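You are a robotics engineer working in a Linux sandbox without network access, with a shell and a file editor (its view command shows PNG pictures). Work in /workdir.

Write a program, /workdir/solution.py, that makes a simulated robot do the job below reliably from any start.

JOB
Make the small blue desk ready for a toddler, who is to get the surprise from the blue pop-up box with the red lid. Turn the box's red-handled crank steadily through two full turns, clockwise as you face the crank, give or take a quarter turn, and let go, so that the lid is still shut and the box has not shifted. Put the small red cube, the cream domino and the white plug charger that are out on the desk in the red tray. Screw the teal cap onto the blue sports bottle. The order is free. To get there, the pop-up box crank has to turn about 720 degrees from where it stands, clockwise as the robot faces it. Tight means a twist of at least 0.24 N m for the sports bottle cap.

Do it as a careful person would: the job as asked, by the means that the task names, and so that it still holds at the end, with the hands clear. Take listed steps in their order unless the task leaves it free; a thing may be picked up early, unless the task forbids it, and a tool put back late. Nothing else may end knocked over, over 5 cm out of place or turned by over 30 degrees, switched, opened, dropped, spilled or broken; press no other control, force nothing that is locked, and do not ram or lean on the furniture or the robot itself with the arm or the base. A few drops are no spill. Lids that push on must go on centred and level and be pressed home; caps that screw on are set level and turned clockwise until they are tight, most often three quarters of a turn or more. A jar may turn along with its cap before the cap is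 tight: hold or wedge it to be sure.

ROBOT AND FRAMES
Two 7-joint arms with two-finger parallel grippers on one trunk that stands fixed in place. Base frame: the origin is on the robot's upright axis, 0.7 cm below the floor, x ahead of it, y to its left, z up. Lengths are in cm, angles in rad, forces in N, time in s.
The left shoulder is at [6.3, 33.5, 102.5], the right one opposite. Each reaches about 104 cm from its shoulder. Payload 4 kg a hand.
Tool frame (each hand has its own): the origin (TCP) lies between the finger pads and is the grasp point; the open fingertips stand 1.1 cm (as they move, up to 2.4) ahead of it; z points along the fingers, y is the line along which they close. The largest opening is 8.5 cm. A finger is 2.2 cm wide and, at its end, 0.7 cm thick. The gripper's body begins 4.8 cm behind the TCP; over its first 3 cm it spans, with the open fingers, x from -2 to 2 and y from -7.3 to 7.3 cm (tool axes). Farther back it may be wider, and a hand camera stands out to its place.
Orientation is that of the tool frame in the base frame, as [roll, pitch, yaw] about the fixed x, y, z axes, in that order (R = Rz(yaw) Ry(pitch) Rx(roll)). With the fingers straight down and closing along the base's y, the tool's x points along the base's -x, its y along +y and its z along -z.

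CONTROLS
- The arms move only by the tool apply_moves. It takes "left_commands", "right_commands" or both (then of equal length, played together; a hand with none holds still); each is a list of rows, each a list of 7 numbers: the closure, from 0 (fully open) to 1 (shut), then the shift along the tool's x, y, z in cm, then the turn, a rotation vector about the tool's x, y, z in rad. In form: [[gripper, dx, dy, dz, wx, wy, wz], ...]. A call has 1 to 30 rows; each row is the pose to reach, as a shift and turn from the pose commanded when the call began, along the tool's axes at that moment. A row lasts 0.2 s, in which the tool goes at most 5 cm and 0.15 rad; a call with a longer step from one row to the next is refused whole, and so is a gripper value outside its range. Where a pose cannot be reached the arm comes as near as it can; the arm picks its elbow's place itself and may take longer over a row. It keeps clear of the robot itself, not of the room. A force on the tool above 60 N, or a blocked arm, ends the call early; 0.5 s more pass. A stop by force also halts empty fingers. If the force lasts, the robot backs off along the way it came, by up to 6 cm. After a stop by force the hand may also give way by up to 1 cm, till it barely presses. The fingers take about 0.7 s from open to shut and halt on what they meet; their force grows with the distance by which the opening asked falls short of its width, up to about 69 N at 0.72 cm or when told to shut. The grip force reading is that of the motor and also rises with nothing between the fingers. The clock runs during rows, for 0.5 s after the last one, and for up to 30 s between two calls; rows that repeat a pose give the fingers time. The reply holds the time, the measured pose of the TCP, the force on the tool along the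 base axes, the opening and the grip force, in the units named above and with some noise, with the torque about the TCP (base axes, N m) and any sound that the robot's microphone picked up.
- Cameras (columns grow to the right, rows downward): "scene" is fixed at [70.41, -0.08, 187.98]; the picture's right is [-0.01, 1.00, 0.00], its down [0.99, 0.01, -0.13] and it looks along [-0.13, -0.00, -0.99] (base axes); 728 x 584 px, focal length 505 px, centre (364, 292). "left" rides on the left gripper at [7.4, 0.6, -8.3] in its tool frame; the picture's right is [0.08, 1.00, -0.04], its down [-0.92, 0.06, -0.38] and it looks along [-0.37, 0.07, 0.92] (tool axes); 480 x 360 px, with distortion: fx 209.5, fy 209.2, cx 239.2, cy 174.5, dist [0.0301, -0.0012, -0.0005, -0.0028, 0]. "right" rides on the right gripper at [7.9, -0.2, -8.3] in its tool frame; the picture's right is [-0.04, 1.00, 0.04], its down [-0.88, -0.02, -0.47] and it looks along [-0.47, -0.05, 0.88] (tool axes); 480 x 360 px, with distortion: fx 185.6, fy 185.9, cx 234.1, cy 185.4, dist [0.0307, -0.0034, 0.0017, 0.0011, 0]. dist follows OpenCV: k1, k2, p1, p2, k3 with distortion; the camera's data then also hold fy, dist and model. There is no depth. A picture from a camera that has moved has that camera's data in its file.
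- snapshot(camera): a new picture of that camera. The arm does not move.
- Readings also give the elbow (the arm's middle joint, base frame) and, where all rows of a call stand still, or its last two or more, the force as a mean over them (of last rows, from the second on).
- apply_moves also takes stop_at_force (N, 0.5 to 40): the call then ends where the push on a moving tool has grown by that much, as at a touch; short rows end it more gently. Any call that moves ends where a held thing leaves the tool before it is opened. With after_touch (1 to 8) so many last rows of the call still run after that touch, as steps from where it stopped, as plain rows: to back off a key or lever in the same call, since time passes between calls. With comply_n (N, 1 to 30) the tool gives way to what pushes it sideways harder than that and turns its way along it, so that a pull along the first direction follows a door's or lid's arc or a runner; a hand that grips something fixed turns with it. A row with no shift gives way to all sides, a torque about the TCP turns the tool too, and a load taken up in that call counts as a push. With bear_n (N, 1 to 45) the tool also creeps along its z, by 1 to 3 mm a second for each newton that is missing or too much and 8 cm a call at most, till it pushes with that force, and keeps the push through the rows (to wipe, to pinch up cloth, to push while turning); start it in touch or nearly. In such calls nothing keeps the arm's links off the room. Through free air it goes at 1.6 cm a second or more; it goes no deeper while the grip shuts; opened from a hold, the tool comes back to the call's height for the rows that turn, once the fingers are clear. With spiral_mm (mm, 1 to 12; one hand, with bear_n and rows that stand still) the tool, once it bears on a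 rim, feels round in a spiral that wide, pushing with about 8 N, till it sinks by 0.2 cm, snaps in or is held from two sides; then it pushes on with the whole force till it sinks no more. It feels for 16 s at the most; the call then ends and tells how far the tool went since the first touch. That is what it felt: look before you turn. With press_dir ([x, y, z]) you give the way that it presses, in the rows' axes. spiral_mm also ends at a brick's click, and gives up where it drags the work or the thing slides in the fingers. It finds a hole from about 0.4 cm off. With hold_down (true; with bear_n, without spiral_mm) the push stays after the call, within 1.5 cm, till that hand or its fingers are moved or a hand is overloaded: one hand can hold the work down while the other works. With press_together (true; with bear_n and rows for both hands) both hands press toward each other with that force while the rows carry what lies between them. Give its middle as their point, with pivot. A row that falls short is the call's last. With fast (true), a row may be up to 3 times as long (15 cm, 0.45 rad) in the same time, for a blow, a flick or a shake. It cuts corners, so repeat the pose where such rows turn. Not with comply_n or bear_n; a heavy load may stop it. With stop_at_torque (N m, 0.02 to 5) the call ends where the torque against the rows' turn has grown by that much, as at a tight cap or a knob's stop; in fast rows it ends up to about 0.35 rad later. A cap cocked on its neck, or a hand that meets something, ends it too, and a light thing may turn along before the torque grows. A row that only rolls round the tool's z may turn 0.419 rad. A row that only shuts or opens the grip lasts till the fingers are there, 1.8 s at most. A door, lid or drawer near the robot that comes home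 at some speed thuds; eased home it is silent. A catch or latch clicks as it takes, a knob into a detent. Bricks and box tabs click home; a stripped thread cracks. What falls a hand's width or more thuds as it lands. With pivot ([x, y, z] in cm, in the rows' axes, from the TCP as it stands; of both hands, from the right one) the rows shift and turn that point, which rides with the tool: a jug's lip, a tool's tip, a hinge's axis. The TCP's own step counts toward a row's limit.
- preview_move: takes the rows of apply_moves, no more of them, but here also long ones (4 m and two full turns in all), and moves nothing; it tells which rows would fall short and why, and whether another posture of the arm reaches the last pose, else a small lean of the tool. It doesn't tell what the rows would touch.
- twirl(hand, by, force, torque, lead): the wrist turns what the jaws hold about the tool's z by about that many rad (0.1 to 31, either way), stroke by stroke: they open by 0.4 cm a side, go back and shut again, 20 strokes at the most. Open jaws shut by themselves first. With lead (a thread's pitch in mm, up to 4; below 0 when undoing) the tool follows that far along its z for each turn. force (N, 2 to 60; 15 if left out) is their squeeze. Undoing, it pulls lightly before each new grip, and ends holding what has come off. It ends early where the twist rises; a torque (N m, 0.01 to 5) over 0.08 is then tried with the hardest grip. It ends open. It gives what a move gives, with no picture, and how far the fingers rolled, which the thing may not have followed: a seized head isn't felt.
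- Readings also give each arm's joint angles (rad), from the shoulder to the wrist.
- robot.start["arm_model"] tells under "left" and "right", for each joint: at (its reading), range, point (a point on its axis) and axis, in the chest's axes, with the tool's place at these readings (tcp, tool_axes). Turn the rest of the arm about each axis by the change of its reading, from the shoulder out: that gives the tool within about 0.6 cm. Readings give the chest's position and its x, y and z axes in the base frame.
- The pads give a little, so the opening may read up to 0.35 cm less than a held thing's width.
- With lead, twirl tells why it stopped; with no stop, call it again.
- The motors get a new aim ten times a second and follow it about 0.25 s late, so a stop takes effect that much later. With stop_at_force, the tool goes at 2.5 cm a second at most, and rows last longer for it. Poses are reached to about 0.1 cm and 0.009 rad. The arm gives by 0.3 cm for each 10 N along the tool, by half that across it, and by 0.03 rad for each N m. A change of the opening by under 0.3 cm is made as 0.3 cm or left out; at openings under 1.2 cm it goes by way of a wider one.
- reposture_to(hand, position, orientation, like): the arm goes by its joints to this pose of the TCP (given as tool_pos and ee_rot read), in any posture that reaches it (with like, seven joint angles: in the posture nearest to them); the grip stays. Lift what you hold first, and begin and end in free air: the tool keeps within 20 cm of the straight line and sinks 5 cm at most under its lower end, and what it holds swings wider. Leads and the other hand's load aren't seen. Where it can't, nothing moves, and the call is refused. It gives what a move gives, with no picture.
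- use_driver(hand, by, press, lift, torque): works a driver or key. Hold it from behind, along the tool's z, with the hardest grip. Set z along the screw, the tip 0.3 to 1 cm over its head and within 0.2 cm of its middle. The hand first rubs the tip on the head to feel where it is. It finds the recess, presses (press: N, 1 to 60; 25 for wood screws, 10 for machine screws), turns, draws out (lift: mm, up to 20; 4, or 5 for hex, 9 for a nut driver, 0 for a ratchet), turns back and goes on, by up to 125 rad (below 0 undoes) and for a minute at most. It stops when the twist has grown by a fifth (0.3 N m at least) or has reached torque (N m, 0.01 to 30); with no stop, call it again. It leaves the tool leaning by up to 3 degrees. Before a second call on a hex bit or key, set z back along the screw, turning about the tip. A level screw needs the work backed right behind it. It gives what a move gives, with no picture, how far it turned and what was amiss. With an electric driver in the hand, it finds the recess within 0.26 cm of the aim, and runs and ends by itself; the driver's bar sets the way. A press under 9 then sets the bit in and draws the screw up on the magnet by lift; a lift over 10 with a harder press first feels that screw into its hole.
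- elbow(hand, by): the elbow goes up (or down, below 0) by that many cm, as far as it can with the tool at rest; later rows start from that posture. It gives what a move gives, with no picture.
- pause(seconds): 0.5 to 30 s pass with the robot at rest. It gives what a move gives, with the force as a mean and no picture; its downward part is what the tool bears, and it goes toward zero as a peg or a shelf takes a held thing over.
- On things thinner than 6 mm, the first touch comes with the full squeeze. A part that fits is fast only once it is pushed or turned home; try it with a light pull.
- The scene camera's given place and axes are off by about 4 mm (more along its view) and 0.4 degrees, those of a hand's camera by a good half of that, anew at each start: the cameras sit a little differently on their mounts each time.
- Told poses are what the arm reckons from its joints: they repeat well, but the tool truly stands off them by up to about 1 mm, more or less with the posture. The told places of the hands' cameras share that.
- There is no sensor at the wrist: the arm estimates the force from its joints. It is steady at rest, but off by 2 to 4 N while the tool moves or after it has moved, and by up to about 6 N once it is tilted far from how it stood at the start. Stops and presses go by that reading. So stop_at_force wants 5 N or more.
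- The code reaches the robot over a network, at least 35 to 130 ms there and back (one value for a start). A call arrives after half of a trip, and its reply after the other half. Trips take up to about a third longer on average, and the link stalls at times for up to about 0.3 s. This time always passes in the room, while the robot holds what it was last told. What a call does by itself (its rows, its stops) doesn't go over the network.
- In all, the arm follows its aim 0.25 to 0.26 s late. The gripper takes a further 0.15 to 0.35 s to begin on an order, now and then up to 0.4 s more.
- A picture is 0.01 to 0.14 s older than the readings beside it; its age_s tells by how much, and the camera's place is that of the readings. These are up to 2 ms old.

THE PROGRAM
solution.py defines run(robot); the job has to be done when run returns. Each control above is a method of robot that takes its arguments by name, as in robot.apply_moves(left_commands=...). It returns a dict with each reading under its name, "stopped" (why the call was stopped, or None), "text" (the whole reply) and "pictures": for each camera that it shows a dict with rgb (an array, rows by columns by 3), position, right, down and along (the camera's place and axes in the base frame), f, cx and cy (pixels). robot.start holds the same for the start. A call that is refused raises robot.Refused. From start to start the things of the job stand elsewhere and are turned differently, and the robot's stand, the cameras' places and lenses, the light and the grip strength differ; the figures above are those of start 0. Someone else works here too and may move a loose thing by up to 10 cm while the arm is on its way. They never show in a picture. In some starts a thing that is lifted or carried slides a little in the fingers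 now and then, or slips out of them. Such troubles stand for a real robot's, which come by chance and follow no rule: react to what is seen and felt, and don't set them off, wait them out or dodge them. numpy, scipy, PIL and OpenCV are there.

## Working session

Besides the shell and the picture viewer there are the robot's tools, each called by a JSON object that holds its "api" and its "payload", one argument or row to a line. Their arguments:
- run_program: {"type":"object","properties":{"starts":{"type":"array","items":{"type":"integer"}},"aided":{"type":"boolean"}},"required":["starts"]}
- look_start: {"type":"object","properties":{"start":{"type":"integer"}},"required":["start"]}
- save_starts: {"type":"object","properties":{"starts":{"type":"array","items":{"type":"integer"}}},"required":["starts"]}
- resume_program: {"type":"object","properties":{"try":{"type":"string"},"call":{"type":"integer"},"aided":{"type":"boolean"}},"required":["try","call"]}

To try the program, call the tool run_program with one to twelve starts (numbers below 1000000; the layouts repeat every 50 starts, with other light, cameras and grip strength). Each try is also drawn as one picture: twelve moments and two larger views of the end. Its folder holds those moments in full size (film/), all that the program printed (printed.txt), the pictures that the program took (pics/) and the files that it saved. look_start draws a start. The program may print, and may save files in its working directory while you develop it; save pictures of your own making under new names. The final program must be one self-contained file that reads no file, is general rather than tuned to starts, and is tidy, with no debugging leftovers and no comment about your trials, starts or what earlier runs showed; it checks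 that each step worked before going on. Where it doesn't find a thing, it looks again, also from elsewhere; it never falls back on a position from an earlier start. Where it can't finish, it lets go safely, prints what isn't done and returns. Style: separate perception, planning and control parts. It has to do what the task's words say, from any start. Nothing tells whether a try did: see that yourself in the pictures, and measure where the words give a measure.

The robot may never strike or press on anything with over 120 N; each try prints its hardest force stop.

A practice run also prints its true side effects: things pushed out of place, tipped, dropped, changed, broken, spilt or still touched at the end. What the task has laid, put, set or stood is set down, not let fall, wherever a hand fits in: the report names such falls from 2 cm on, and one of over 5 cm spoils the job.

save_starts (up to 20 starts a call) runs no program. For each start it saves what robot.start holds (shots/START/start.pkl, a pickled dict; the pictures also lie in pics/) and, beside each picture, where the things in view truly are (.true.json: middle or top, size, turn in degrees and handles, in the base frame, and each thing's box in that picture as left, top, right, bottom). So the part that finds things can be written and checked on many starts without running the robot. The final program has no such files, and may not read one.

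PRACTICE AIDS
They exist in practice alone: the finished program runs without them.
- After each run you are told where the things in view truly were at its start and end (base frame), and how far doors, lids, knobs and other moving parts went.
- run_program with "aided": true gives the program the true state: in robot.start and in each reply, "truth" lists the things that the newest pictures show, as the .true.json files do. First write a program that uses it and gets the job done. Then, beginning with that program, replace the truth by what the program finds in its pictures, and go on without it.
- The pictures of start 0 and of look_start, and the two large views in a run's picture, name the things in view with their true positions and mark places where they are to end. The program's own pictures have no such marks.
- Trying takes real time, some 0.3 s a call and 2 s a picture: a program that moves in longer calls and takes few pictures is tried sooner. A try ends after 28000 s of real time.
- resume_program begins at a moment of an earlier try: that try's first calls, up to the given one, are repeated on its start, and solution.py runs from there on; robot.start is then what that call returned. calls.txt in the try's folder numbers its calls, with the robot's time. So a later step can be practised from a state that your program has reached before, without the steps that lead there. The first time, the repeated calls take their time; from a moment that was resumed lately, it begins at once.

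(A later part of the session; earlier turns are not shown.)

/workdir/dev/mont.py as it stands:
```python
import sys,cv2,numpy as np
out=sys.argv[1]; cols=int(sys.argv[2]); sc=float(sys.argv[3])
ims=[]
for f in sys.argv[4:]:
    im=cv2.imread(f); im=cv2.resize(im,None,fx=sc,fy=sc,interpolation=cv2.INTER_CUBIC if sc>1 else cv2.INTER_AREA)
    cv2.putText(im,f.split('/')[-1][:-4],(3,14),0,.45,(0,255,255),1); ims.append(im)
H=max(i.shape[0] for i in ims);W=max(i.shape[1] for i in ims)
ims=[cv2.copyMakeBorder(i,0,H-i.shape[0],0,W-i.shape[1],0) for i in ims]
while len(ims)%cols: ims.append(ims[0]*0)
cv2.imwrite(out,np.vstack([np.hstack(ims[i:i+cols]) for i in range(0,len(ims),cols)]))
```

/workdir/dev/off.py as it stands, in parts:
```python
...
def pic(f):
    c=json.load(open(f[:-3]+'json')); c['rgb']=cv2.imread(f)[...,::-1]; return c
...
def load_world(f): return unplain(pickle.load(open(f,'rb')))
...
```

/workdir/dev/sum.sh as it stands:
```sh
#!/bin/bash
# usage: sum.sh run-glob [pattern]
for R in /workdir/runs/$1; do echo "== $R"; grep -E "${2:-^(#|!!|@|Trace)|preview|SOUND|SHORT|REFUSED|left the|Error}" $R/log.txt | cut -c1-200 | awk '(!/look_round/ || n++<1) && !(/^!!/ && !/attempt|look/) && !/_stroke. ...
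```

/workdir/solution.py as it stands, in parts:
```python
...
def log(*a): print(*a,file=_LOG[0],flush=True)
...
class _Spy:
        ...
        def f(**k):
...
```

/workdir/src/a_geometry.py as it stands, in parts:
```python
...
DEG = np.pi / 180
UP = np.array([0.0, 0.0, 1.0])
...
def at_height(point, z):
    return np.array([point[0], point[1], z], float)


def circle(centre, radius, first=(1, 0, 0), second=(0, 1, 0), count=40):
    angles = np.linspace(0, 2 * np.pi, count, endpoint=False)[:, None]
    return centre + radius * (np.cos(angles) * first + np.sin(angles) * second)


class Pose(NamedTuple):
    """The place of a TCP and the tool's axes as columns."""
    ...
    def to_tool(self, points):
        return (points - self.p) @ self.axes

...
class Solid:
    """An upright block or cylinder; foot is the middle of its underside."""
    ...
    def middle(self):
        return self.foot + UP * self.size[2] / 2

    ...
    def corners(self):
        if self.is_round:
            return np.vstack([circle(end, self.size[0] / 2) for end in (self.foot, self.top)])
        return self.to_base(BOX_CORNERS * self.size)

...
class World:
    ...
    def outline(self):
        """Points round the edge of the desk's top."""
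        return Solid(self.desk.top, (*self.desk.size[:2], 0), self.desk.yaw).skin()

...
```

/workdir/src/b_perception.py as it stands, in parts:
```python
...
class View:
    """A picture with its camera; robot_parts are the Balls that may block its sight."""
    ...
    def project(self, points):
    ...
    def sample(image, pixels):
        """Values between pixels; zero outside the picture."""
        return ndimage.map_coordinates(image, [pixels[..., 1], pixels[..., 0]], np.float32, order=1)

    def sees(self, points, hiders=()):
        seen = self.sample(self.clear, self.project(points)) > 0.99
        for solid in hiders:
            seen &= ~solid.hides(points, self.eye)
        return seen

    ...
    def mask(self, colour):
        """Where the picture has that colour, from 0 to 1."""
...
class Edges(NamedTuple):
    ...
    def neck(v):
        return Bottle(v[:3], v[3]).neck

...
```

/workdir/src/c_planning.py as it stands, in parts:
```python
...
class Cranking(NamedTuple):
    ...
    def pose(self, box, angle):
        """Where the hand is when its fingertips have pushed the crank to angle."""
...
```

{"api": "run_program", "payload": {
  "starts": [2,3,4,5,6,7],
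  "aided": true
}}

```text
start 2: the program ran to its end; ended at 523 s after 289 calls; force stops 0; side effects: none; picture: runs/020_start2/film.png
truly, at the start (base frame, cm): pop-up box crank middle [49.1, -21.7, 85.7], turned to 0.0 degrees (shut 0.0, open 360.0); cube block middle [73.4, -4.1, 77.1], turned -28.0 degrees; domino tray middle [56.1, 7.6, 76.9], turned 80.0 degrees; domino middle [66.6, 13.9, 76.0], turned 6.0 degrees; domino tray top [56.1, 7.6, 76.0], turned 80.0 degrees; plug charger middle [63.9, -9.3, 76.8], turned 175.0 degrees; sports bottle middle [65.3, -52.4, 88.0], turned 175.0 degrees; pop-up box lid middle [58.5, -22.3, 89.5], turned to 0.5 degrees (shut 0.0, open 115.0); pop-up box middle [58.5, -22.5, 82.4], turned 175.0 degrees; sports bottle cap middle [53.6, -43.3, 78.2], turned -95.0 degrees
truly, at the end (base frame, cm): pop-up box crank middle [49.2, -21.4, 85.7], turned to 713.9 degrees (shut 0.0, open 360.0); cube block middle [56.1, 8.0, 77.6], turned -9.0 degrees; domino tray middle [56.1, 7.4, 76.9], turned 80.0 degrees; domino middle [57.5, 12.9, 76.4], turned -10.0 degrees; domino tray top [56.1, 7.4, 76.0], turned 80.0 degrees; plug charger middle [55.4, 2.7, 77.3], turned 170.0 degrees; sports bottle middle [65.0, -52.5, 88.0], turned 177.0 degrees; sports bottle cap middle [65.3, -52.5, 101.3], turned 1.0 degrees; pop-up box lid middle [58.6, -22.3, 89.5], turned to 0.0 degrees (shut 0.0, open 115.0)
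truly, parts that move: pop-up box crank turns from 0 (shut) to 360 (open) degrees: 0 at the start, 0 to 713.9 on the way, 713.9 at the end; pop-up box lid turns from 0 (shut) to 115 (open) degrees: 0.5 at the start, 0 to 0.5 on the way, 0 at the end; small desk drawer slides from 0 (shut) to 314 (open) mm: 0 at the start, 0 to 0 on the way, 0 at the end; pop-up box frog slides from 0 (shut) to 105 (open) mm: 1.1 at the start, 1.1 to 1.1 on the way, 1.1 at the end
The desk is ready.

start 3: the program ran to its end; ended at 576 s after 304 calls; force stops 0; side effects: none; picture: runs/020_start3/film.png
truly, at the start (base frame, cm): pop-up box crank middle [46.8, -0.9, 77.7], turned to 0.0 degrees (shut 0.0, open 360.0); cube block middle [58.5, 9.4, 69.8], turned 169.0 degrees; domino tray middle [53.8, 24.7, 69.6], turned 151.0 degrees; domino middle [53.9, 13.5, 68.8], turned 91.0 degrees; domino tray top [53.8, 24.7, 68.8], turned 151.0 degrees; plug charger middle [58.9, 37.5, 69.5], turned -97.0 degrees; sports bottle middle [84.1, -25.2, 80.2], turned 74.0 degrees; pop-up box lid middle [55.4, -1.5, 81.2], turned to 0.5 degrees (shut 0.0, open 115.0); pop-up box middle [55.4, -1.6, 74.6], turned 175.0 degrees; sports bottle cap middle [50.8, -20.7, 70.9], turned -95.0 degrees
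truly, at the end (base frame, cm): pop-up box crank middle [46.8, -1.2, 77.6], turned to 728.0 degrees (shut 0.0, open 360.0); cube block middle [53.4, 24.9, 70.2], turned 61.0 degrees; domino tray middle [53.8, 24.7, 69.6], turned 151.0 degrees; domino middle [50.2, 26.7, 69.1], turned 61.0 degrees; domino tray top [53.8, 24.7, 68.8], turned 151.0 degrees; plug charger middle [57.0, 23.1, 69.9], turned 61.0 degrees; sports bottle middle [84.4, -25.1, 80.2], turned 77.0 degrees
truly, parts that move: pop-up box crank turns from 0 (shut) to 360 (open) degrees: 0 at the start, 0 to 728 on the way, 728 at the end; pop-up box lid turns from 0 (shut) to 115 (open) degrees: 0.5 at the start, 0 to 0.5 on the way, 0.1 at the end; small desk drawer slides from 0 (shut) to 287 (open) mm: 0 at the start, 0 to 0 on the way, 0 at the end; pop-up box frog slides from 0 (shut) to 96 (open) mm: 1.1 at the start, 1 to 1.1 on the way, 1.1 at the end
Setback in putting the charger in the tray: the charger isn't where it was.
The desk is ready.

start 4: the program ran to its end; ended at 610 s after 328 calls; force stops 0; side effects: none; picture: runs/020_start4/film.png
truly, at the start (base frame, cm): pop-up box crank middle [44.8, -21.7, 87.6], turned to 0.0 degrees (shut 0.0, open 360.0); cube block middle [84.5, -28.4, 78.8], turned -88.0 degrees; domino tray middle [60.7, 2.2, 78.6], turned -141.0 degrees; domino middle [66.1, 17.8, 77.6], turned 135.0 degrees; domino tray top [60.7, 2.2, 77.6], turned -141.0 degrees; plug charger middle [50.3, 18.2, 78.5], turned -132.0 degrees; sports bottle middle [66.5, -39.3, 91.1], turned 128.0 degrees; pop-up box lid middle [54.5, -22.3, 91.6], turned to 0.5 degrees (shut 0.0, open 115.0); pop-up box middle [54.5, -22.5, 84.2],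 turned 175.0 degrees
truly, at the end (base frame, cm): pop-up box crank middle [44.8, -21.3, 87.6], turned to 712.4 degrees (shut 0.0, open 360.0); cube block middle [61.1, 2.7, 79.3], turned -51.0 degrees; domino tray middle [60.6, 2.1, 78.6], turned -141.0 degrees; domino middle [65.4, 5.8, 78.1], turned 129.0 degrees; domino tray top [60.6, 2.1, 77.6], turned -141.0 degrees; plug charger middle [56.8, -1.0, 78.9], turned 129.0 degrees; sports bottle middle [65.9, -37.0, 91.1], turned 123.0 degrees; sports bottle cap middle [65.9, -36.7, 105.8], turned 93.0 degrees; pop-up box lid middle [54.5, -22.3, 91.6], turned to 0.1 degrees (shut 0.0, open 115.0); pop-up box middle [54.5, -22.5, 84.2], turned 175.0 degrees
truly, parts that move: pop-up box crank turns from 0 (shut) to 360 (open) degrees: 0 at the start, 0 to 712.4 on the way, 712.4 at the end; pop-up box lid turns from 0 (shut) to 115 (open) degrees: 0.5 at the start, 0 to 0.5 on the way, 0.1 at the end; small desk drawer slides from 0 (shut) to 324 (open) mm: 0 at the start, 0 to 0 on the way, 0 at the end; pop-up box frog slides from 0 (shut) to 108 (open) mm: 1.2 at the start, 1.1 to 1.2 on the way, 1.2 at the end
Setback in putting the bottle back: not all that it needs is to be seen.
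The desk is ready.

start 5: the program ran to its end; ended at 474 s after 259 calls; force stops 0; side effects: none; picture: runs/020_start5/film.png
truly, at the start (base frame, cm): pop-up box crank middle [47.3, 11.4, 78.2], turned to 0.0 degrees (shut 0.0, open 360.0); cube block middle [57.7, 25.6, 70.2], turned 113.0 degrees; domino tray middle [54.5, 34.9, 70.0], turned -153.0 degrees; domino middle [56.9, 49.7, 69.2], turned 31.0 degrees; domino tray top [54.5, 34.9, 69.2], turned -153.0 degrees; plug charger middle [43.9, 47.0, 70.0], turned -163.0 degrees; sports bottle middle [71.2, -9.4, 81.1], turned 54.0 degrees; pop-up box lid middle [56.0, 12.5, 81.8], turned to 0.5 degrees (shut 0.0, open 115.0); sports bottle cap middle [55.2, -7.5, 71.4], turned -84.0 degrees; pop-up box middle [56.0, 12.3, 75.2], turned -174.0 degrees
truly, at the end (base frame, cm): pop-up box crank middle [47.4, 11.1, 78.2], turned to 724.4 degrees (shut 0.0, open 360.0); cube block middle [54.5, 34.9, 70.6], turned 27.0 degrees; domino tray middle [54.6, 34.9, 70.0], turned -153.0 degrees; domino middle [50.7, 33.1, 69.6], turned -63.0 degrees; domino tray top [54.6, 34.9, 69.2], turned -153.0 degrees; plug charger middle [58.7, 36.7, 70.3], turned 117.0 degrees; sports bottle middle [71.4, -9.2, 81.1], turned 54.0 degrees; sports bottle cap middle [71.4, -9.0, 94.0], turned 83.0 degrees
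truly, parts that move: pop-up box crank turns from 0 (shut) to 360 (open) degrees: 0 at the start, 0 to 724.4 on the way, 724.4 at the end; pop-up box lid turns from 0 (shut) to 115 (open) degrees: 0.5 at the start, 0 to 0.5 on the way, 0 at the end; small desk drawer slides from 0 (shut) to 291 (open) mm: 0 at the start, 0 to 0 on the way, 0 at the end; pop-up box frog slides from 0 (shut) to 97 (open) mm: 1 at the start, 1 to 1 on the way, 1 at the end
The desk is ready.

start 6: the program ran to its end; ended at 793 s after 419 calls; force stops 0; side effects: none; picture: runs/020_start6/film.png
truly, at the start (base frame, cm): pop-up box crank middle [55.7, 12.4, 76.0], turned to 0.0 degrees (shut 0.0, open 360.0); cube block middle [77.8, 19.9, 68.3], turned 28.0 degrees; domino tray middle [63.3, 37.7, 68.1], turned 136.0 degrees; domino middle [66.8, 47.1, 67.3], turned -9.0 degrees; domino tray top [63.3, 37.7, 67.3], turned 136.0 degrees; plug charger middle [53.9, 47.2, 68.0], turned 55.0 degrees; sports bottle middle [84.7, -10.4, 78.7], turned 171.0 degrees; pop-up box lid middle [64.1, 13.3, 79.4], turned to 0.5 degrees (shut 0.0, open 115.0); sports bottle cap middle [62.9, -5.9, 69.4], turned -85.0 degrees; pop-up box middle [64.1, 13.1, 73.0], turned -175.0 degrees
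truly, at the end (base frame, cm): pop-up box crank middle [55.8, 12.3, 76.0], turned to 722.0 degrees (shut 0.0, open 360.0); cube block middle [63.5, 37.3, 68.6], turned -44.0 degrees; domino tray middle [63.3, 37.7, 68.1], turned 136.0 degrees; domino middle [66.1, 34.5, 67.7], turned 46.0 degrees; domino tray top [63.3, 37.7, 67.3], turned 136.0 degrees; plug charger middle [60.3, 40.4, 68.4], turned 46.0 degrees; sports bottle middle [84.7, -10.2, 78.7], turned 172.0 degrees
truly, parts that move: pop-up box crank turns from 0 (shut) to 360 (open) degrees: 0 at the start, 0 to 722 on the way, 722 at the end; pop-up box lid turns from 0 (shut) to 115 (open) degrees: 0.5 at the start, 0 to 0.5 on the way, 0 at the end; small desk drawer slides from 0 (shut) to 280 (open) mm: 0 at the start, 0 to 0 on the way, 0 at the end; white drawer tower third drawer slides from 0 (shut) to 186 (open) mm: 0 at the start, 0 to 0 on the way, 0 at the end; pop-up box frog slides from 0 (shut) to 93 (open) mm: 1 at the start, 1 to 1 on the way, 1 at the end
Setback in putting the domino in the tray: the domino isn't where it was.
Setback in putting the cube in the tray: the fingers met something beside the cube.
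Setback in putting the cube in the tray: the fingers met something beside the cube.
Setback in screwing the cap onto the bottle: the hand can't bring the cap to the bottle.
The desk is ready.

start 7: the program ran to its end; ended at 537 s after 285 calls; force stops 0; side effects: none; picture: runs/020_start7/film.png
truly, at the start (base frame, cm): pop-up box crank middle [55.1, -12.3, 76.8], turned to 0.0 degrees (shut 0.0, open 360.0); cube block middle [87.3, -9.8, 69.1], turned -180.0 degrees; domino tray middle [66.6, 3.7, 68.8], turned -132.0 degrees; domino middle [69.7, 18.9, 68.1], turned 78.0 degrees; domino tray top [66.6, 3.7, 68.1], turned -132.0 degrees; plug charger middle [62.4, 25.9, 68.8], turned -123.0 degrees; sports bottle middle [77.9, -23.0, 79.6], turned 142.0 degrees; pop-up box lid middle [63.6, -12.8, 80.2], turned to 0.5 degrees (shut 0.0, open 115.0)
truly, at the end (base frame, cm): pop-up box crank middle [55.4, -12.0, 76.8], turned to 715.5 degrees (shut 0.0, open 360.0); cube block middle [66.5, 5.9, 69.4], turned -132.0 degrees; domino tray middle [66.4, 3.9, 68.8], turned -131.0 degrees; domino middle [69.3, 7.0, 68.4], turned 139.0 degrees; domino tray top [66.4, 3.9, 68.1], turned -131.0 degrees; plug charger middle [63.8, 1.0, 69.1], turned -131.0 degrees; sports bottle middle [77.9, -23.0, 79.6], turned 141.0 degrees
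truly, parts that move: pop-up box crank turns from 0 (shut) to 360 (open) degrees: 0 at the start, 0 to 715.5 on the way, 715.5 at the end; pop-up box lid turns from 0 (shut) to 115 (open) degrees: 0.5 at the start, 0 to 0.5 on the way, 0 at the end; small desk drawer slides from 0 (shut) to 282 (open) mm: 0 at the start, 0 to 0 on the way, 0 at the end; pop-up box frog slides from 0 (shut) to 94 (open) mm: 1 at the start, 1 to 1 on the way, 1 at the end
The desk is ready.
```

```bash
cd /workdir; dev/sum.sh '020*' '^(!!|@|Trace)|_aim_cap|_engage .*(True|False)|preview|SOUND|SHORT|REFUSED|left the|Error' | cut -c1-170
```

```text
== /workdir/runs/020_start2
@ 24 domino tray moved [ 0.  -0.2  0. ] tilt 0
@ 24 domino moved [ 0.  -0.2  0. ] tilt 0
    116 R move<_try_travel<travel<_aim_cap t 211.3 [55.35, -50.75, 104.22] F [-0.9, -0.5, 1.1] Tz -0.32 0.15 w 6.37 79.6 J -0.7 0.6 0.1 1.3 -0.8 1.6 2.0 E 136 
    117 snap right view<_aim_cap<_set_cap
    119 R move<_try_travel<travel<_aim_cap t 212.7 [62.56, -54.26, 104.38] F [-1.6, 1.2, 0.6] Tz -0.37 0.34 w 6.37 79.8 J -0.7 0.8 0.1 0.9 -0.8 1.7 1.9 E 130 
    120 snap right view<_aim_cap<_set_cap
# 120 _aim_cap bot -0.1 -0.2 -0.2 held [-1.56  0.    2.23] true [-1.34 -0.03  2.18] miss [-0.05 -0.09 -0.04] tilt 0
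# 128 _engage True cap [64.5, -41.1, 101.8] y-126.0 t1 z99.2 bot [64.8, -40.8, 88.4] y175.0 t1 z75.8
@ 216 sports bottle moved [ 0.3 -0.1 -1. ] tilt 0
@ 216 sports bottle cap moved [ 0.3  0.  -0.9] tilt 0
== /workdir/runs/020_start3
@ 38 plug charger moved [ 3.2 -4.2  0. ] tilt 0
!! 39 attempt the charger isn't where it was
@ 40 plug charger moved [ 1.1 -1.3  0. ] tilt 0
@ 41 plug charger moved [ 1.6 -2.   0. ] tilt 0
@ 108 sports bottle moved [-0.1  0.2  0. ] tilt 0
    131 R move<_try_travel<travel<_aim_cap t 263.7 [70.22, -15.02, 95.72] F [-0.3, 3.4, 0.0] Tz -0.34 -0.38 w 6.12 38.8 J -0.6 1.0 -1.3 1.8 -1.4 -0.4 2.3 E 124 
    132 R raise_elbow<_try_travel<travel<_aim_cap t 265.7 [70.2, -15.07, 95.72] F [0.3, 2.2, -0.7] Tz -0.29 -0.38 w 6.12 38.5 J -0.5 0.8 -0.8 1.8 -1.5 -0.0 2.1 E 133 
    133 snap right view<_aim_cap<_set_cap
    135 R move<_try_travel<travel<_aim_cap t 268.1 [74.91, -21.28, 95.95] F [-1.2, 0.6, 0.3] Tz -0.14 -0.4 w 6.12 38.4 J -0.3 0.7 -0.4 1.6 -1.2 0.4 1.8 E 134 
    136 snap right view<_aim_cap<_set_cap
# 136 _aim_cap bot 0.0 0.0 -0.3 held [-1.68  0.    1.82] true [-1.63 -0.03  1.89] miss [ 0.07  0.08 -0.28] tilt 0
# 144 _engage True cap [83.6, -9.1, 93.4] y-160.0 t0 z90.9 bot [83.8, -9.0, 80.7] y76.0 t0 z68.9
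@ 230 sports bottle moved [ 0.   0.1 -1. ] tilt 0
@ 230 sports bottle cap moved [ 0.  -0.1 -1. ] tilt 0
== /workdir/runs/020_start4
@ 25 domino tray moved [-0.2 -0.1  0. ] tilt 0
@ 96 sports bottle moved [0.1 0.2 0. ] tilt 0
    119 R move<_try_travel<travel<_aim_cap t 230.6 [64.09, -31.25, 108.48] F [-1.1, -0.2, -1.1] Tz 0.11 -0.23 w 7.08 88.6 J -0.7 0.9 -1.4 1.1 0.6 1.4 0.6 E 130 
    120 R raise_elbow<_try_travel<travel<_aim_cap t 233.8 [64.1, -31.2, 108.54] F [0.0, 0.5, -1.4] Tz 0.12 -0.31 w 7.08 87.8 J -0.3 0.5 -0.2 1.1 -0.3 1.3 1.2 E 138 
    121 snap right view<_aim_cap<_set_cap
    123 R move<_try_travel<travel<_aim_cap t 235.2 [70.82, -35.6, 108.58] F [-1.4, 0.4, 0.2] Tz 0.02 -0.33 w 7.08 87.7 J -0.3 0.7 -0.1 0.7 -0.3 1.5 1.2 E 133 
    124 snap right view<_aim_cap<_set_cap
# 124 _aim_cap bot 0.0 -0.2 -0.3 held [-0.71  0.    2.24] true [-0.5  -0.22  2.06] miss [-0.1   0.01 -0.08] tilt 2
# 132 _engage True cap [73.0, -24.9, 106.5] y-29.0 t1 z103.6 bot [72.7, -24.9, 91.5] y126.0 t1 z77.6
@ 212 sports bottle moved [-0.2 -0.3 -0.6] tilt 0
@ 212 sports bottle cap moved [-0.3 -0.4 -0.7] tilt 0
@ 231 sports bottle moved [ 0.1  0.4 -0.1] tilt 1
@ 231 sports bottle cap moved [ 0.1  0.8 -0.1] tilt 1
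@ 232 sports bottle moved [-0.8  1.8  0. ] tilt 0
@ 232 sports bottle cap moved [-0.7  1.9  0. ] tilt 0
== /workdir/runs/020_start5
    102 L move<_try_travel<travel<_aim_cap t 188.8 [63.81, -1.25, 97.11] F [-1.1, -2.4, 1.0] Tz -0.31 0.12 w 6.35 67.7 J 0.9 0.7 0.6 1.3 -0.5 0.8 0.2 E 134 
    103 snap left view<_aim_cap<_set_cap
    105 L move<_try_travel<travel<_aim_cap t 190.2 [60.69, -8.65, 97.25] F [-0.5, -0.7, 2.1] Tz -0.26 0.09 w 6.35 67.6 J 1.0 0.7 0.7 1.2 -0.4 0.9 -0.0 E 133 
    106 L raise_elbow<_try_travel<travel<_aim_cap t 191.9 [60.69, -8.66, 97.29] F [-0.9, -1.2, 1.5] Tz -0.24 0.23 w 6.35 67.3 J 0.9 0.7 0.3 1.2 -0.1 0.8 -0.2 E 135 
    107 snap left view<_aim_cap<_set_cap
# 107 _aim_cap bot -0.1 0.0 -0.3 held [-0.86  0.    2.62] true [-0.7   0.03  2.53] miss [-0.06 -0.06 -0.13] tilt 0
# 115 _engage True cap [71.4, -9.5, 94.5] y-41.0 t0 z92.0 bot [71.2, -9.4, 81.4] y54.0 t0 z69.2
@ 202 sports bottle moved [ 0.1  0.1 -0.4] tilt 0
@ 202 sports bottle cap moved [ 0.2  0.2 -0.5] tilt 0
== /workdir/runs/020_start6
@ 14 domino moved [5.  3.8 0. ] tilt 0
@ 15 domino moved [0.8 0.6 0. ] tilt 0
!! 15 attempt the domino isn't where it was
@ 16 domino moved [0.8 0.6 0. ] tilt 0
!! 89 attempt the fingers met something beside the cube
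!! 107 attempt the fingers met something beside the cube
!! 218 attempt the hand can't bring the cap to the bottle
    247 L move<_try_travel<travel<_aim_cap t 483.0 [64.62, -3.3, 94.27] F [-0.2, 0.7, 0.1] Tz -0.95 0.05 w 6.11 91.6 J 0.9 0.7 0.4 1.5 0.1 0.5 -0.5 E 135 
    248 snap left view<_aim_cap<_set_cap
    250 L move<_try_travel<travel<_aim_cap t 484.4 [63.07, -11.39, 94.41] F [3.6, 0.2, 1.5] Tz -0.94 -0.09 w 6.11 91.8 J 1.0 0.8 0.4 1.3 0.1 0.6 -0.6 E 132 
    251 snap left view<_aim_cap<_set_cap
# 251 _aim_cap bot -0.2 -0.1 -0.2 held [-1.16 -0.    2.5 ] true [-1.07 -0.1   2.44] miss [-0.13  0.01 -0.07] tilt 0
# 258 _engage True cap [74.9, -10.5, 91.6] y-105.0 t0 z89.1 bot [75.0, -10.2, 79.0] y171.0 t0 z67.2
@ 345 sports bottle moved [ 0.1 -0.1 -0.3] tilt 0
@ 345 sports bottle cap moved [ 0.2  0.  -0.4] tilt 0
== /workdir/runs/020_start7
@ 76 cube block moved [-0.2  0.2  0. ] tilt 0
@ 76 domino tray moved [-0.2  0.2  0. ] tilt 0
@ 76 domino moved [-0.3  0.3  0. ] tilt 0
@ 76 plug charger moved [-0.2  0.2  0. ] tilt 0
    117 R move<_try_travel<travel<_aim_cap t 220.1 [76.29, -16.17, 95.92] F [0.8, 1.3, -0.9] Tz 0.15 -0.31 w 6.2 57.2 J 0.2 0.7 0.1 1.5 -1.1 0.5 1.4 E 135 
    118 snap right view<_aim_cap<_set_cap
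    120 R move<_try_travel<travel<_aim_cap t 221.6 [80.82, -22.9, 95.84] F [1.8, 1.1, -0.8] Tz 0.09 -0.31 w 6.2 56.5 J 0.0 0.8 0.2 1.3 -1.0 0.7 1.4 E 132 
    121 snap right view<_aim_cap<_set_cap
# 121 _aim_cap bot -0.0 -0.1 -0.3 held [-1.69  0.    2.16] true [-1.57  0.01  2.16] miss [ 0.04 -0.04 -0.19] tilt 0
# 129 _engage True cap [89.0, -11.5, 92.6] y173.0 t0 z90.1 bot [89.2, -11.5, 79.7] y141.0 t0 z67.7
@ 262 pop-up box lid moved [0.2 0.1 0. ] tilt None
@ 262 pop-up box frog moved [0.2 0.1 0. ] tilt None
@ 262 pop-up box moved [0.2 0.1 0. ] tilt 0
```

```bash
cd /workdir && cat > dev/lg.sh <<'E'
#!/bin/bash
# usage: lg.sh run from to
awk -v a=$2 -v b=$3 '{n=($1 ~ /^[0-9]+$/)?$1:$2} n>=a && n<=b' /workdir/runs/$1/log.txt | sed -E 's/^ +//; s/ Tz [-0-9.]+ [-0-9.]+//; s/_try_travel<//; s/, / /g' | cut -c1-${4:-170}
E
cat > dev/ev.sh <<'E'
#!/bin/bash
/workdir/dev/sum.sh "$1" '^(!!|@|Trace)|^#.*_engage .*False|preview|SOUND|SHORT|REFUSED|left the|Error' | grep -vE "^@.*(frog|lid)" | awk '{if($1=="@"){s=$0; sub(/.*\[/,"",s); sub(/\].*/,"",s); split(s,v," "); if(v[1]^2+v[2]^2+v[3]^2<0.15 && $0!~/box/) next} print}' | cut -c1-150
E
chmod +x dev/*.sh; dev/lg.sh 020_start4 210 240; dev/lg.sh 020_start6 84 90;  dev/lg.sh 020_start6 104 107; dev/sum.sh 020_start6 '_pick'
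```

```text
210 R open_to<_screw t 359.0 [72.95 -25.01 104.05] F [-1.4 2.4 1.7] w 8.51 0.1  
211 R move<_screw t 361.2 [70.99 -32.75 104.12] F [-1.2 2.2 0.8] w 8.51 0.1  
@ 212 sports bottle moved [-0.2 -0.3 -0.6] tilt 0
@ 212 sports bottle cap moved [-0.3 -0.4 -0.7] tilt 0
212 L open_to<_holding_bottle<__exit__ t 362.3 [72.87 -24.92 97.86] F [2.0 2.1 -1.9] w 8.51 0.0  
213 L move<_holding_bottle<__exit__ t 364.7 [69.07 -16.82 98.64] F [1.8 1.5 -1.9] w 8.51 0.1  
215 L move<rest t 367.5 [62.17 10.06 119.07] F [2.4 1.2 -2.0] w 8.51 0.2 J -0.2 0.5 -0.1 1.8 1.4 -1.3 -0.9 E 140 
216 L reposture<rest t 374.6 [37.97 19.37 116.99] F [1.1 1.5 -3.2] w 8.51 0.1 J 0.0 -0.5 0.0 2.2 -0.7 0.8 1.0 E 139 
218 R move<rest t 377.9 [61.97 -20.01 127.05] F [-0.6 0.6 1.4] w 8.51 0.1 J -0.6 0.5 -0.4 1.3 -1.2 1.4 1.8 E 138 
219 R reposture<rest t 380.8 [37.97 -40.67 116.98] F [-1.9 3.0 1.6] w 8.51 0.1 J -1.0 -0.3 0.0 2.1 -0.9 1.3 1.7 E 142 
220 L reposture<travel<_reach_round_bottle<_carry_ t 386.6 [55.0 9.93 119.14] F [1.2 2.9 -1.1] w 8.51 0.0 J 0.1 0.0 0.0 2.2 1.0 -0.8 -0.7 E 144 
222 L move<travel<_reach_round_bottle t 390.0 [66.35 -18.95 104.38] F [2.5 -1.0 -2.1] w 8.51 0.1 J 0.7 0.7 0.0 1.7 0.0 -0.7 -0.0 E 133 
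223 snap left view<_reach_round_bottle<_carry_bottle
224 L move<settle<_reach_round_bottle t 391.2 [68.11 -21.3 104.22] F [0.9 1.2 -1.4] w 8.51 0.1  
225 L move<settle<_reach_round_bottle t 392.8 [68.12 -21.35 104.28] F [0.8 1.6 -1.7] w 8.51 0.1  
226 L move<_reach_round_bottle<_carry_bottle t 395.9 [72.66 -25.28 104.44] F [1.0 2.7 -2.9] w 8.51 0.0  
# 226 _reach_round_bottle 0.1s bot 0.1 -0.1 -0.3 az -41 tilt 80
227 L grip<_carry_bottle t 397.8 [72.65 -25.23 104.47] F [1.4 2.1 -0.5] w 7.15 88.4  
228 L move<_carry_bottle t 398.9 [72.65 -25.23 104.87] F [2.2 2.6 -5.8] w 7.15 88.5  
229 L move<_carry_bottle t 402.7 [66.41 -39.51 105.46] F [3.7 4.6 1.3] w 7.13 87.2  
230 L feel<_carry_bottle t 404.8 [66.36 -39.55 105.46] F [2.1 4.1 0.3] w 7.13 87.4  STOP in row 6 (left hand): F by as much
@ 231 sports bottle moved [ 0.1  0.4 -0.1] tilt 1
@ 231 sports bottle cap moved [ 0.1  0.8 -0.1] tilt 1
231 L open_to<_carry_bottle t 406.4 [66.31 -39.58 105.27] F [1.2 2.6 -4.0] w 8.51 0.0  
@ 232 sports bottle moved [-0.8  1.8  0. ] tilt 0
@ 232 sports bottle cap moved [-0.7  1.9  0. ] tilt 0
232 L move<_carry_bottle t 409.6 [60.38 -34.25 105.12] F [2.2 0.9 -0.4] w 8.51 0.1  
234 L move<rest<_carry_bottle t 413.8 [55.14 9.84 119.2] F [1.8 0.3 -2.7] w 8.51 0.1 J 0.3 0.0 0.1 2.2 1.0 -0.8 -0.7 E 144 
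235 L reposture<rest<_carry_bottle t 420.8 [38.03 19.34 116.99] F [2.6 0.5 -1.6] w 8.51 0.0 J -0.0 -0.5 0.0 2.2 -0.7 0.8 1.0 E 140 
# 235 _carry_bottle 0.2s cap [65.9 -36.7 105.8] y93.0 t0 z102.9 bot [65.9 -37.0 91.1] y123.0 t0 z77.2
# 235 attempt 4.9s putting the bottle back
236 snap scene view<look_round
237 snap left view<look_round
238 snap right view<look_round
# 238 look_round 4.7s lev -0.1|lid 0.3 -0.5 -0.3|hdl 0.5 -0.2 -0.4 -0.0|bot 0.2 -0.3 -0.3|cap NONE|tray 0.0 -0.2 0.7 0.0|cub -0.5 -0.7 -0.0 -38|dom 0.3 -0.1 -0.0 0|cha 0.
239 R reposture<travel<look_from_elsewhere t 431.2 [55.07 -40.09 119.09] F [-4.3 0.1 -2.5] w 8.51 0.1 J -0.2 0.1 -0.0 1.4 -0.0 1.2 0.0 E 144 
84 L move<travel<_approach t 157.1 [75.13 18.74 77.96] F [1.4 -1.9 1.6] w 4.88 0.0 J 0.3 1.1 0.1 1.0 0.2 0.9 -0.8 E 122 
85 snap left view<_approach
86 L move<_pick t 158.2 [76.26 18.96 74.55] F [0.4 -2.8 1.5] w 4.88 0.0  
87 snap left view<_follow<_pick
# 87 _follow 0.0s cub -0.1 -0.1 0.2 0
88 L move<settle<_pick t 159.1 [76.3 19.05 74.63] F [0.1 -2.5 0.6] w 4.88 0.1  
89 L feel<_pick t 161.1 [76.8 19.32 72.82] F [0.9 -1.4 2.4] w 4.88 0.1  STOP in row 7 (left hand): F by as much
!! 89 _pick the fingers met something beside the cube
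!! 89 attempt the fingers met something beside the cube
90 L move<rest t 162.5 [76.67 19.3 78.83] F [0.6 -0.8 0.4] w 4.88 0.1  
104 snap left view<_follow<_pick
# 104 _follow 0.0s cub -0.1 -0.1 0.2 0
105 L move<settle<_pick t 192.6 [76.21 19.04 74.64] F [2.1 -0.4 -0.3] w 4.88 0.0  
106 L move<settle<_pick t 193.4 [76.33 19.02 74.58] F [1.4 -0.8 -0.3] w 4.88 0.0  
107 L feel<_pick t 195.2 [76.75 19.34 72.79] F [0.3 -3.1 3.7] w 4.88 0.0  STOP in row 6 (left hand): F by as much
!! 107 _pick the fingers met something beside the cube
!! 107 attempt the fingers met something beside the cube
== /workdir/runs/020_start6
    14 L move<_pick t 35.8 [66.98, 46.96, 72.61] F [-0.9, -2.6, 1.1] Tz -0.94 0.04 w 4.24 0.2  
    15 snap left view<_follow<_pick
    31 L move<_pick t 63.9 [72.37, 52.13, 72.74] F [-0.3, 0.5, -0.2] Tz -0.6 -0.09 w 4.19 0.1  
    32 snap left view<_follow<_pick
    33 L move<settle<_pick t 65.0 [72.5, 52.27, 72.75] F [0.5, -0.5, 0.4] Tz -0.62 0.28 w 4.19 0.1  
    38 L grip<_pick t 72.0 [73.2, 52.08, 69.69] F [0.3, -0.7, 0.2] Tz -0.6 0.07 w 2.11 94.1  
# 38 _pick domino left az -9 tilt 15 w 2.11 of 4.1
    60 L move<_pick t 114.9 [53.34, 46.46, 73.62] F [-0.1, -0.4, 1.4] Tz -0.65 0.11 w 5.31 0.0  
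    61 snap left view<_follow<_pick
    62 L move<settle<_pick t 115.8 [53.47, 46.37, 73.67] F [-0.2, -0.9, 0.3] Tz -0.64 -0.03 w 5.31 0.0  
    63 L move<settle<_pick t 116.6 [53.29, 46.45, 73.55] F [1.1, -0.7, -0.3] Tz -0.65 -0.05 w 5.31 0.0  
    64 L feel<_pick t 118.8 [53.4, 46.39, 69.92] F [1.8, -1.0, 1.2] Tz -0.68 -0.06 w 5.31 0.0  
    65 L grip<_pick t 120.2 [53.4, 46.39, 69.93] F [1.9, -1.0, 1.2] Tz -0.67 -0.04 w 3.2 94.3  
# 65 _pick charger left az 55 tilt 0 w 3.2 of 5.3
    86 L move<_pick t 158.2 [76.26, 18.96, 74.55] F [0.4, -2.8, 1.5] Tz -0.62 0.18 w 4.88 0.0  
    87 snap left view<_follow<_pick
    88 L move<settle<_pick t 159.1 [76.3, 19.05, 74.63] F [0.1, -2.5, 0.6] Tz -0.62 0.07 w 4.88 0.1  
    89 L feel<_pick t 161.1 [76.8, 19.32, 72.82] F [0.9, -1.4, 2.4] Tz -0.6 0.27 w 4.88 0.1  STOP in row 7 (left hand): F by as much
    103 L move<_pick t 191.7 [76.38, 19.08, 74.54] F [1.3, -0.5, 1.3] Tz -0.53 0.03 w 4.88 0.1  
    104 snap left view<_follow<_pick
    105 L move<settle<_pick t 192.6 [76.21, 19.04, 74.64] F [2.1, -0.4, -0.3] Tz -0.57 -0.01 w 4.88 0.0  
    106 L move<settle<_pick t 193.4 [76.33, 19.02, 74.58] F [1.4, -0.8, -0.3] Tz -0.57 0.01 w 4.88 0.0  
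    107 L feel<_pick t 195.2 [76.75, 19.34, 72.79] F [0.3, -3.1, 3.7] Tz -0.55 0.28 w 4.88 0.0  STOP in row 6 (left hand): F by as much
    121 L move<_pick t 223.9 [76.83, 21.26, 74.88] F [0.5, -2.0, -0.2] Tz -0.5 0.22 w 4.88 0.0  
    122 snap left view<_follow<_pick
    123 L move<settle<_pick t 224.8 [77.0, 21.31, 74.95] F [-0.1, -2.8, 0.3] Tz -0.5 0.16 w 4.88 0.0  
    124 L feel<_pick t 227.1 [77.56, 20.29, 70.73] F [0.1, -1.0, 1.5] Tz -0.5 0.13 w 4.88 0.1  
    125 L grip<_pick t 228.7 [77.57, 20.33, 70.78] F [0.3, -0.9, 2.3] Tz -0.51 0.13 w 2.88 94.4  
# 125 _pick cube left az 26 tilt 14 w 2.88 of 4.9
    205 R reposture<travel<_pick_cap<_set_cap t 396.7 [62.01, -9.15, 116.91] F [-1.0, 1.0, -2.4] Tz -0.48 -0.01 w 8.51 0.0 J -0.0 0.5 -0.0 1.2 -0.9 1.3 1.5 E 139 
    207 R move<_try_travel<travel<_pick_cap t 400.4 [61.53, -9.09, 75.8] F [-2.0, 2.1, -2.5] Tz -0.64 -0.07 w 8.51 0.1 J -0.1 1.1 -0.2 1.6 -1.4 0.8 2.6 E 123 
    208 snap right view<_pick_cap<_set_cap
    209 R move<settle<_pick_cap t 402.1 [61.93, -9.25, 75.93] F [-0.8, 2.6, -3.3] Tz -0.58 -0.05 w 8.51 0.1  
    210 R move<settle<_pick_cap t 402.8 [62.01, -9.42, 75.96] F [-1.0, 3.1, -3.1] Tz -0.58 -0.06 w 8.51 0.1  
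    211 R move<settle<_pick_cap t 403.6 [61.97, -9.39, 75.85] F [-1.0, 3.1, -2.5] Tz -0.57 -0.07 w 8.51 0.0  
    212 R feel<_pick_cap t 407.2 [62.7, -5.87, 69.29] F [-1.3, 1.9, -2.5] Tz -0.47 -0.03 w 8.51 0.1  
    213 R grip<_pick_cap<_set_cap t 409.1 [62.78, -5.91, 69.36] F [-0.8, 1.8, -2.7] Tz -0.45 -0.05 w 6.08 88.6  
# 213 _pick_cap cap 0.1 -0.0 -4 az 76 tilt 52
    238 L reposture<travel<_pick_cap<_set_cap t 468.6 [55.03, 20.82, 108.92] F [2.8, 0.6, 1.8] Tz -0.86 -0.13 w 8.51 0.0 J 0.1 0.1 -0.0 1.8 -0.3 0.7 0.5 E 144 
    240 L move<_try_travel<travel<_pick_cap t 472.1 [58.75, -3.9, 76.05] F [1.3, -1.0, 2.1] Tz -0.89 0.1 w 8.51 0.1 J 0.8 0.9 0.2 1.8 0.2 -0.1 -0.5 E 128 
    241 snap left view<_pick_cap<_set_cap
    242 L move<settle<_pick_cap t 473.1 [59.19, -4.04, 76.06] F [1.2, -2.0, 2.5] Tz -0.87 0.15 w 8.51 0.1  
    243 L feel<_pick_cap t 476.7 [62.4, -5.54, 69.59] F [0.8, -1.0, 2.2] Tz -0.87 0.15 w 8.51 0.1  
    244 L grip<_pick_cap<_set_cap t 478.8 [62.35, -5.55, 69.58] F [1.3, 0.5, 0.6] Tz -0.9 -0.26 w 6.11 92.0  
# 244 _pick_cap cap -0.2 -0.0 0 az -25 tilt 35
```

```bash
cd /workdir && cat > dev/pc.py <<'E'
import sys,glob,re
def pics(run):
    calls=[int(l.split()[0]) for l in open(f'/workdir/runs/{run}/log.txt') if re.match(r'\s+\d+ snap',l)]
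    fs=[f for f in sorted(glob.glob(f'/workdir/runs/{run}/pics/*.png'),key=lambda f:int(f.split('/')[-1].split('_')[0])) if not f.split('/')[-1].startswith('000')]
    return dict(zip(calls,fs))
if __name__=='__main__':
    p=pics(sys.argv[1]); print(*[p[int(c)] for c in sys.argv[2:]])
E
python3 dev/mont.py v/a.png 3 1 $(python3 dev/pc.py 020_start6 87) $(python3 dev/pc.py 020_start4 237 238); grep -A3 -E "^ ?(229|89)\b" runs/020_start4/calls.txt | head -8 | cut -c1-200
```

```text
89 160.2 s apply_moves
90 160.9 s apply_moves
91 163.5 s apply_moves
92 165.6 s apply_moves
--
229 402.7 s apply_moves
230 404.8 s apply_moves
231 406.4 s apply_moves
```

View /workdir/v/a.png

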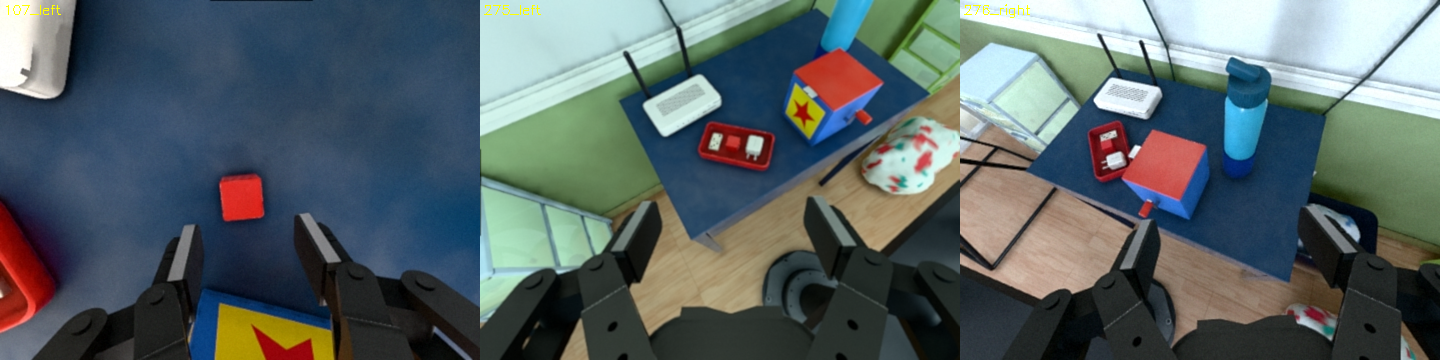

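```bash
cd /workdir && sed -n 1,126p src/b_perception.py; cat > dev/t9.py <<'E'
exec(open('/workdir/dev/off.py').read()); sys.path.append('dev'); from pc import pics
P=pics('020_start6'); v=View(pic(P[87])); v0=View(pic('runs/020_start6/pics/000_left.png')) if os.path.exists('runs/020_start6/pics/000_left.png') else None
s=pickle.load(open('shots/6/start.pkl','rb')); R0=Rotation.from_euler('xyz',s['left_ee_rot']).as_matrix(); c0=s['pictures']['left']; c=pic(P[87])
M=lambda c:np.array([c['right'],c['down'],c['along']]).T
R=M(c)@M(c0).T@R0; pose=Pose(np.array([76.8,19.32,72.82]),R)
T=json.load(open('runs/020_start6/truth005.json')); b=T['pop-up box']; l=T['pop-up box lid']; print(b,l)
body=Solid(at_height(b['centre'],b['foot_top_z'][0]),(b['size'][0],b['size'][1],l['foot_top_z'][1]-b['foot_top_z'][0]) if 'foot_top_z' in l else tuple(b['size']),b['yaw']*DEG)
print(pose.to_tool(body.corners()))
P=pics('020_start4'); V=[View(pic(P[i])) for i in (236,237,238)]; w=load_world('runs/020_start4/world238.pkl')
for v in V:
    v.desk_outline=w.outline(); pts=circle(w.bottle.mouth-UP*.6,.3*w.bottle.neck.size[0]); print(v.sample(v.mask('cyan'),v.project(pts))[v.sees(pts)].mean(),[v.sample(v.rgb[...,k],v.project(pts)).mean().round() for k in range(3)],[v.sample(v.rgb[...,k],v.project(w.bottle.body.middle[None])).mean().round() for k in range(3)])
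E
python3 dev/t9.py
```

```text
# =============================================================================
# Perception: finding the things in the pictures
# =============================================================================

CELL = 0.25
ITEM_NAMES = ("domino", "charger", "cube")
# Sizes of the small things as shares of the pop-up box's edge: first guesses for the fits.
ITEM_SHAPES = {"charger": (0.33, 0.27, 0.18), "domino": (0.36, 0.18, 0.06), "cube": (0.227, 0.227, 0.227)}
ITEM_COLOURS = {"charger": "white", "domino": "white", "cube": "red"}
PIN_LENGTH = 0.14
DESK_SHAPE = (0.665, 1.053, 1.0)


class View:
    """A picture with its camera; robot_parts are the Balls that may block its sight."""

    def __init__(self, picture, robot_parts=None):
        self.eye = np.asarray(picture["position"], float)
        self.axes = np.array([picture["right"], picture["down"], picture["along"]], float)
        self.focal = np.array([picture["f"], picture.get("fy", picture["f"])])
        self.centre = np.array([picture["cx"], picture["cy"]]) - 0.5
        self.lens = np.asarray(picture.get("dist", np.zeros(5)), float)
        self.on_hand = "dist" in picture
        self.rgb = cv2.GaussianBlur(np.asarray(picture["rgb"], np.float32), (0, 0), 0.7)
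        self.desk_outline = None
        self.clear = np.ones(self.rgb.shape[:2], np.uint8)
        self._masks, self._shades = {}, {}
        if robot_parts is not None:
            self._blank_out(robot_parts)

    def _blank_out(self, balls):
        for centre, radius in zip(*balls):
            ray = centre - self.eye
            if ray @ self.axes[2] > radius + 1:
                first = np.cross(ray, self.axes[0])
                second = np.cross(ray, first)
                rim = circle(centre, radius + 0.15, first / np.linalg.norm(first),
                             second / np.linalg.norm(second), 10)
                self.paint(self.clear, rim, 0)

    def project(self, points):
        local = (points - self.eye) @ self.axes.T
        depth = np.maximum(local[..., 2], 0.5)
        x, y = local[..., 0] / depth, local[..., 1] / depth
        k1, k2, p1, p2, k3 = self.lens
        r2 = np.minimum(x * x + y * y, 3.0)
        radial = 1 + r2 * (k1 + r2 * (k2 + r2 * k3))
        u, v = np.clip(x, -2, 2), np.clip(y, -2, 2)
        bent = np.stack([x * radial + 2 * p1 * u * v + p2 * (r2 + 2 * u * u),
                         y * radial + 2 * p2 * u * v + p1 * (r2 + 2 * v * v)], axis=-1)
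        return bent * self.focal + self.centre

    def on_level(self, pixel, z):
        """The point at height z that a pixel near the picture's middle shows."""
        ray = np.append((pixel - self.centre) / self.focal, 1) @ self.axes
        return self.eye + ray * (z - self.eye[2]) / ray[2]

    def paint(self, image, points, value=1):
        """Fill the outline of a convex body."""
        hull = cv2.convexHull(np.round(self.project(points) * 8).astype(np.int32))
        return cv2.fillConvexPoly(image, hull, value, shift=3)

    def silhouette(self, points):
        return self.paint(np.zeros_like(self.clear), points).astype(bool)

    @staticmethod
    def sample(image, pixels):
        """Values between pixels; zero outside the picture."""
        return ndimage.map_coordinates(image, [pixels[..., 1], pixels[..., 0]], np.float32, order=1)

    def sees(self, points, hiders=()):
        seen = self.sample(self.clear, self.project(points)) > 0.99
        for solid in hiders:
            seen &= ~solid.hides(points, self.eye)
        return seen

    def doubt(self, point):
        """By how many pixels the camera's mounting may shift the picture of a point."""
        place, angle = (0.04, 0.2 * DEG) if self.on_hand else (0.35, 0.35 * DEG)
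        return self.focal[0] * np.hypot(place / np.linalg.norm(point - self.eye), angle)

    @cached_property
    def _desk_pixels(self):
        region = self.silhouette(self.desk_outline) & (self.clear > 0)
        return self.rgb[region] if region.sum() > 200 else self.rgb.reshape(-1, 3)

    def shade(self, colour):
        """A picture that is high on things of that colour and drops at their outline."""
        if colour not in self._shades:
            r, g, b = cv2.split(self.rgb)
            if colour == "red":
                shade = (r - g) / (r + g + b + 15)
            elif colour == "white":
                shade = np.sqrt(np.minimum(r, g) / 160)
            elif colour == "cyan":
                shade = (np.minimum(g, b + 15) - r) / 90
            else:
                pixels = self._desk_pixels
                bluish = pixels[pixels[:, 2] >= np.minimum(pixels[:, 0] + 10, pixels[:, 2].max())]
                desk = np.median(bluish, axis=0)
                hue = (desk[1] - desk[0]) / max(desk[2] - desk[0], 1)
                shade = 4 * (np.minimum(g, b + 10) - r - hue * np.abs(b - r)) / (b + 15)
                shade = cv2.GaussianBlur(shade, (0, 0), 0.8)
            self._shades[colour] = shade
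        return self._shades[colour]

    def mask(self, colour):
        """Where the picture has that colour, from 0 to 1."""
        if colour not in self._masks:
            r, g, b = cv2.split(self.rgb)
            if colour == "red":
                mask = r > 1.7 * np.maximum(g, b) + 10
            elif colour == "blue":
                mask = (b > 1.25 * r + 8) & (b > g) & (g > r + 3) & (g > 0.3 * b)
            elif colour == "cyan":
                mask = (np.minimum(g, b) > 1.25 * r + 25) & (g > 0.66 * b) & (g > 70)
            elif colour == "white":
                dark, bright = np.percentile(self._desk_pixels.min(axis=1), (50, 99.8))
                least = self.rgb.min(axis=2)
                mask = (least > dark + max(0.45 * (bright - dark), 40)) & (least > 0.55 * self.rgb.max(axis=2))
            else:
                mask = np.clip(self.shade("teal"), 0, 1) * (b > 1.25 * r)
            self._masks[colour] = mask.astype(np.float32)
        return self._masks[colour]


{'name': 'pop-up box', 'centre': [64.1, 13.1, 73.0], 'size': [12.1, 12.1, 12.1], 'yaw': -175.0, 'tilt': 0, 'foot_top_z': [66.9, 79.1]} {'name': 'pop-up box lid', 'centre': [64.1, 13.3, 79.4], 'handles': [[63.5, 20.0, 79.5]], 'moves': 'turns', 'axis': [1.0, 0.09, 0.0], 'pivot': [64.6, 6.9, 79.3], 'now': 0.5, 'shut_open': [0.0, 115.0]}
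[[ -7.57  -3.59   4.1 ]
 [ -4.44  -3.58  -7.59]
 [-11.98   7.62   2.92]
 [ -8.85   7.62  -8.77]
 [-18.39  -8.16   1.19]
 [-15.26  -8.15 -10.5 ]
 [-22.81   3.05   0.01]
 [-19.67   3.06 -11.67]]
0.41720396 [np.float32(27.0), np.float32(68.0), np.float32(84.0)] [np.float32(29.0), np.float32(85.0), np.float32(108.0)]
nan [np.float32(0.0), np.float32(0.0), np.float32(0.0)] [np.float32(50.0), np.float32(167.0), np.float32(212.0)]
0.65275985 [np.float32(19.0), np.float32(72.0), np.float32(99.0)] [np.float32(55.0), np.float32(173.0), np.float32(220.0)]/workdir/dev/t9.py:11: RuntimeWarning: Mean of empty slice.
  v.desk_outline=w.outline(); pts=circle(w.bottle.mouth-UP*.6,.3*w.bottle.neck.size[0]); print(v.sample(v.mask('cyan'),v.project(pts))[v.sees(pts)].mean(),[v.sample(v.rgb[...,k],v.project(pts)).mean().round() for k in range(3)],[v.sample(v.rgb[...,k],v.project(w.bottle.body.middle[None])).mean().round() for k in range(3)])
numpy/_core/_methods.py:144: RuntimeWarning: invalid value encountered in divide
  ret = ret.dtype.type(ret / rcount)
```

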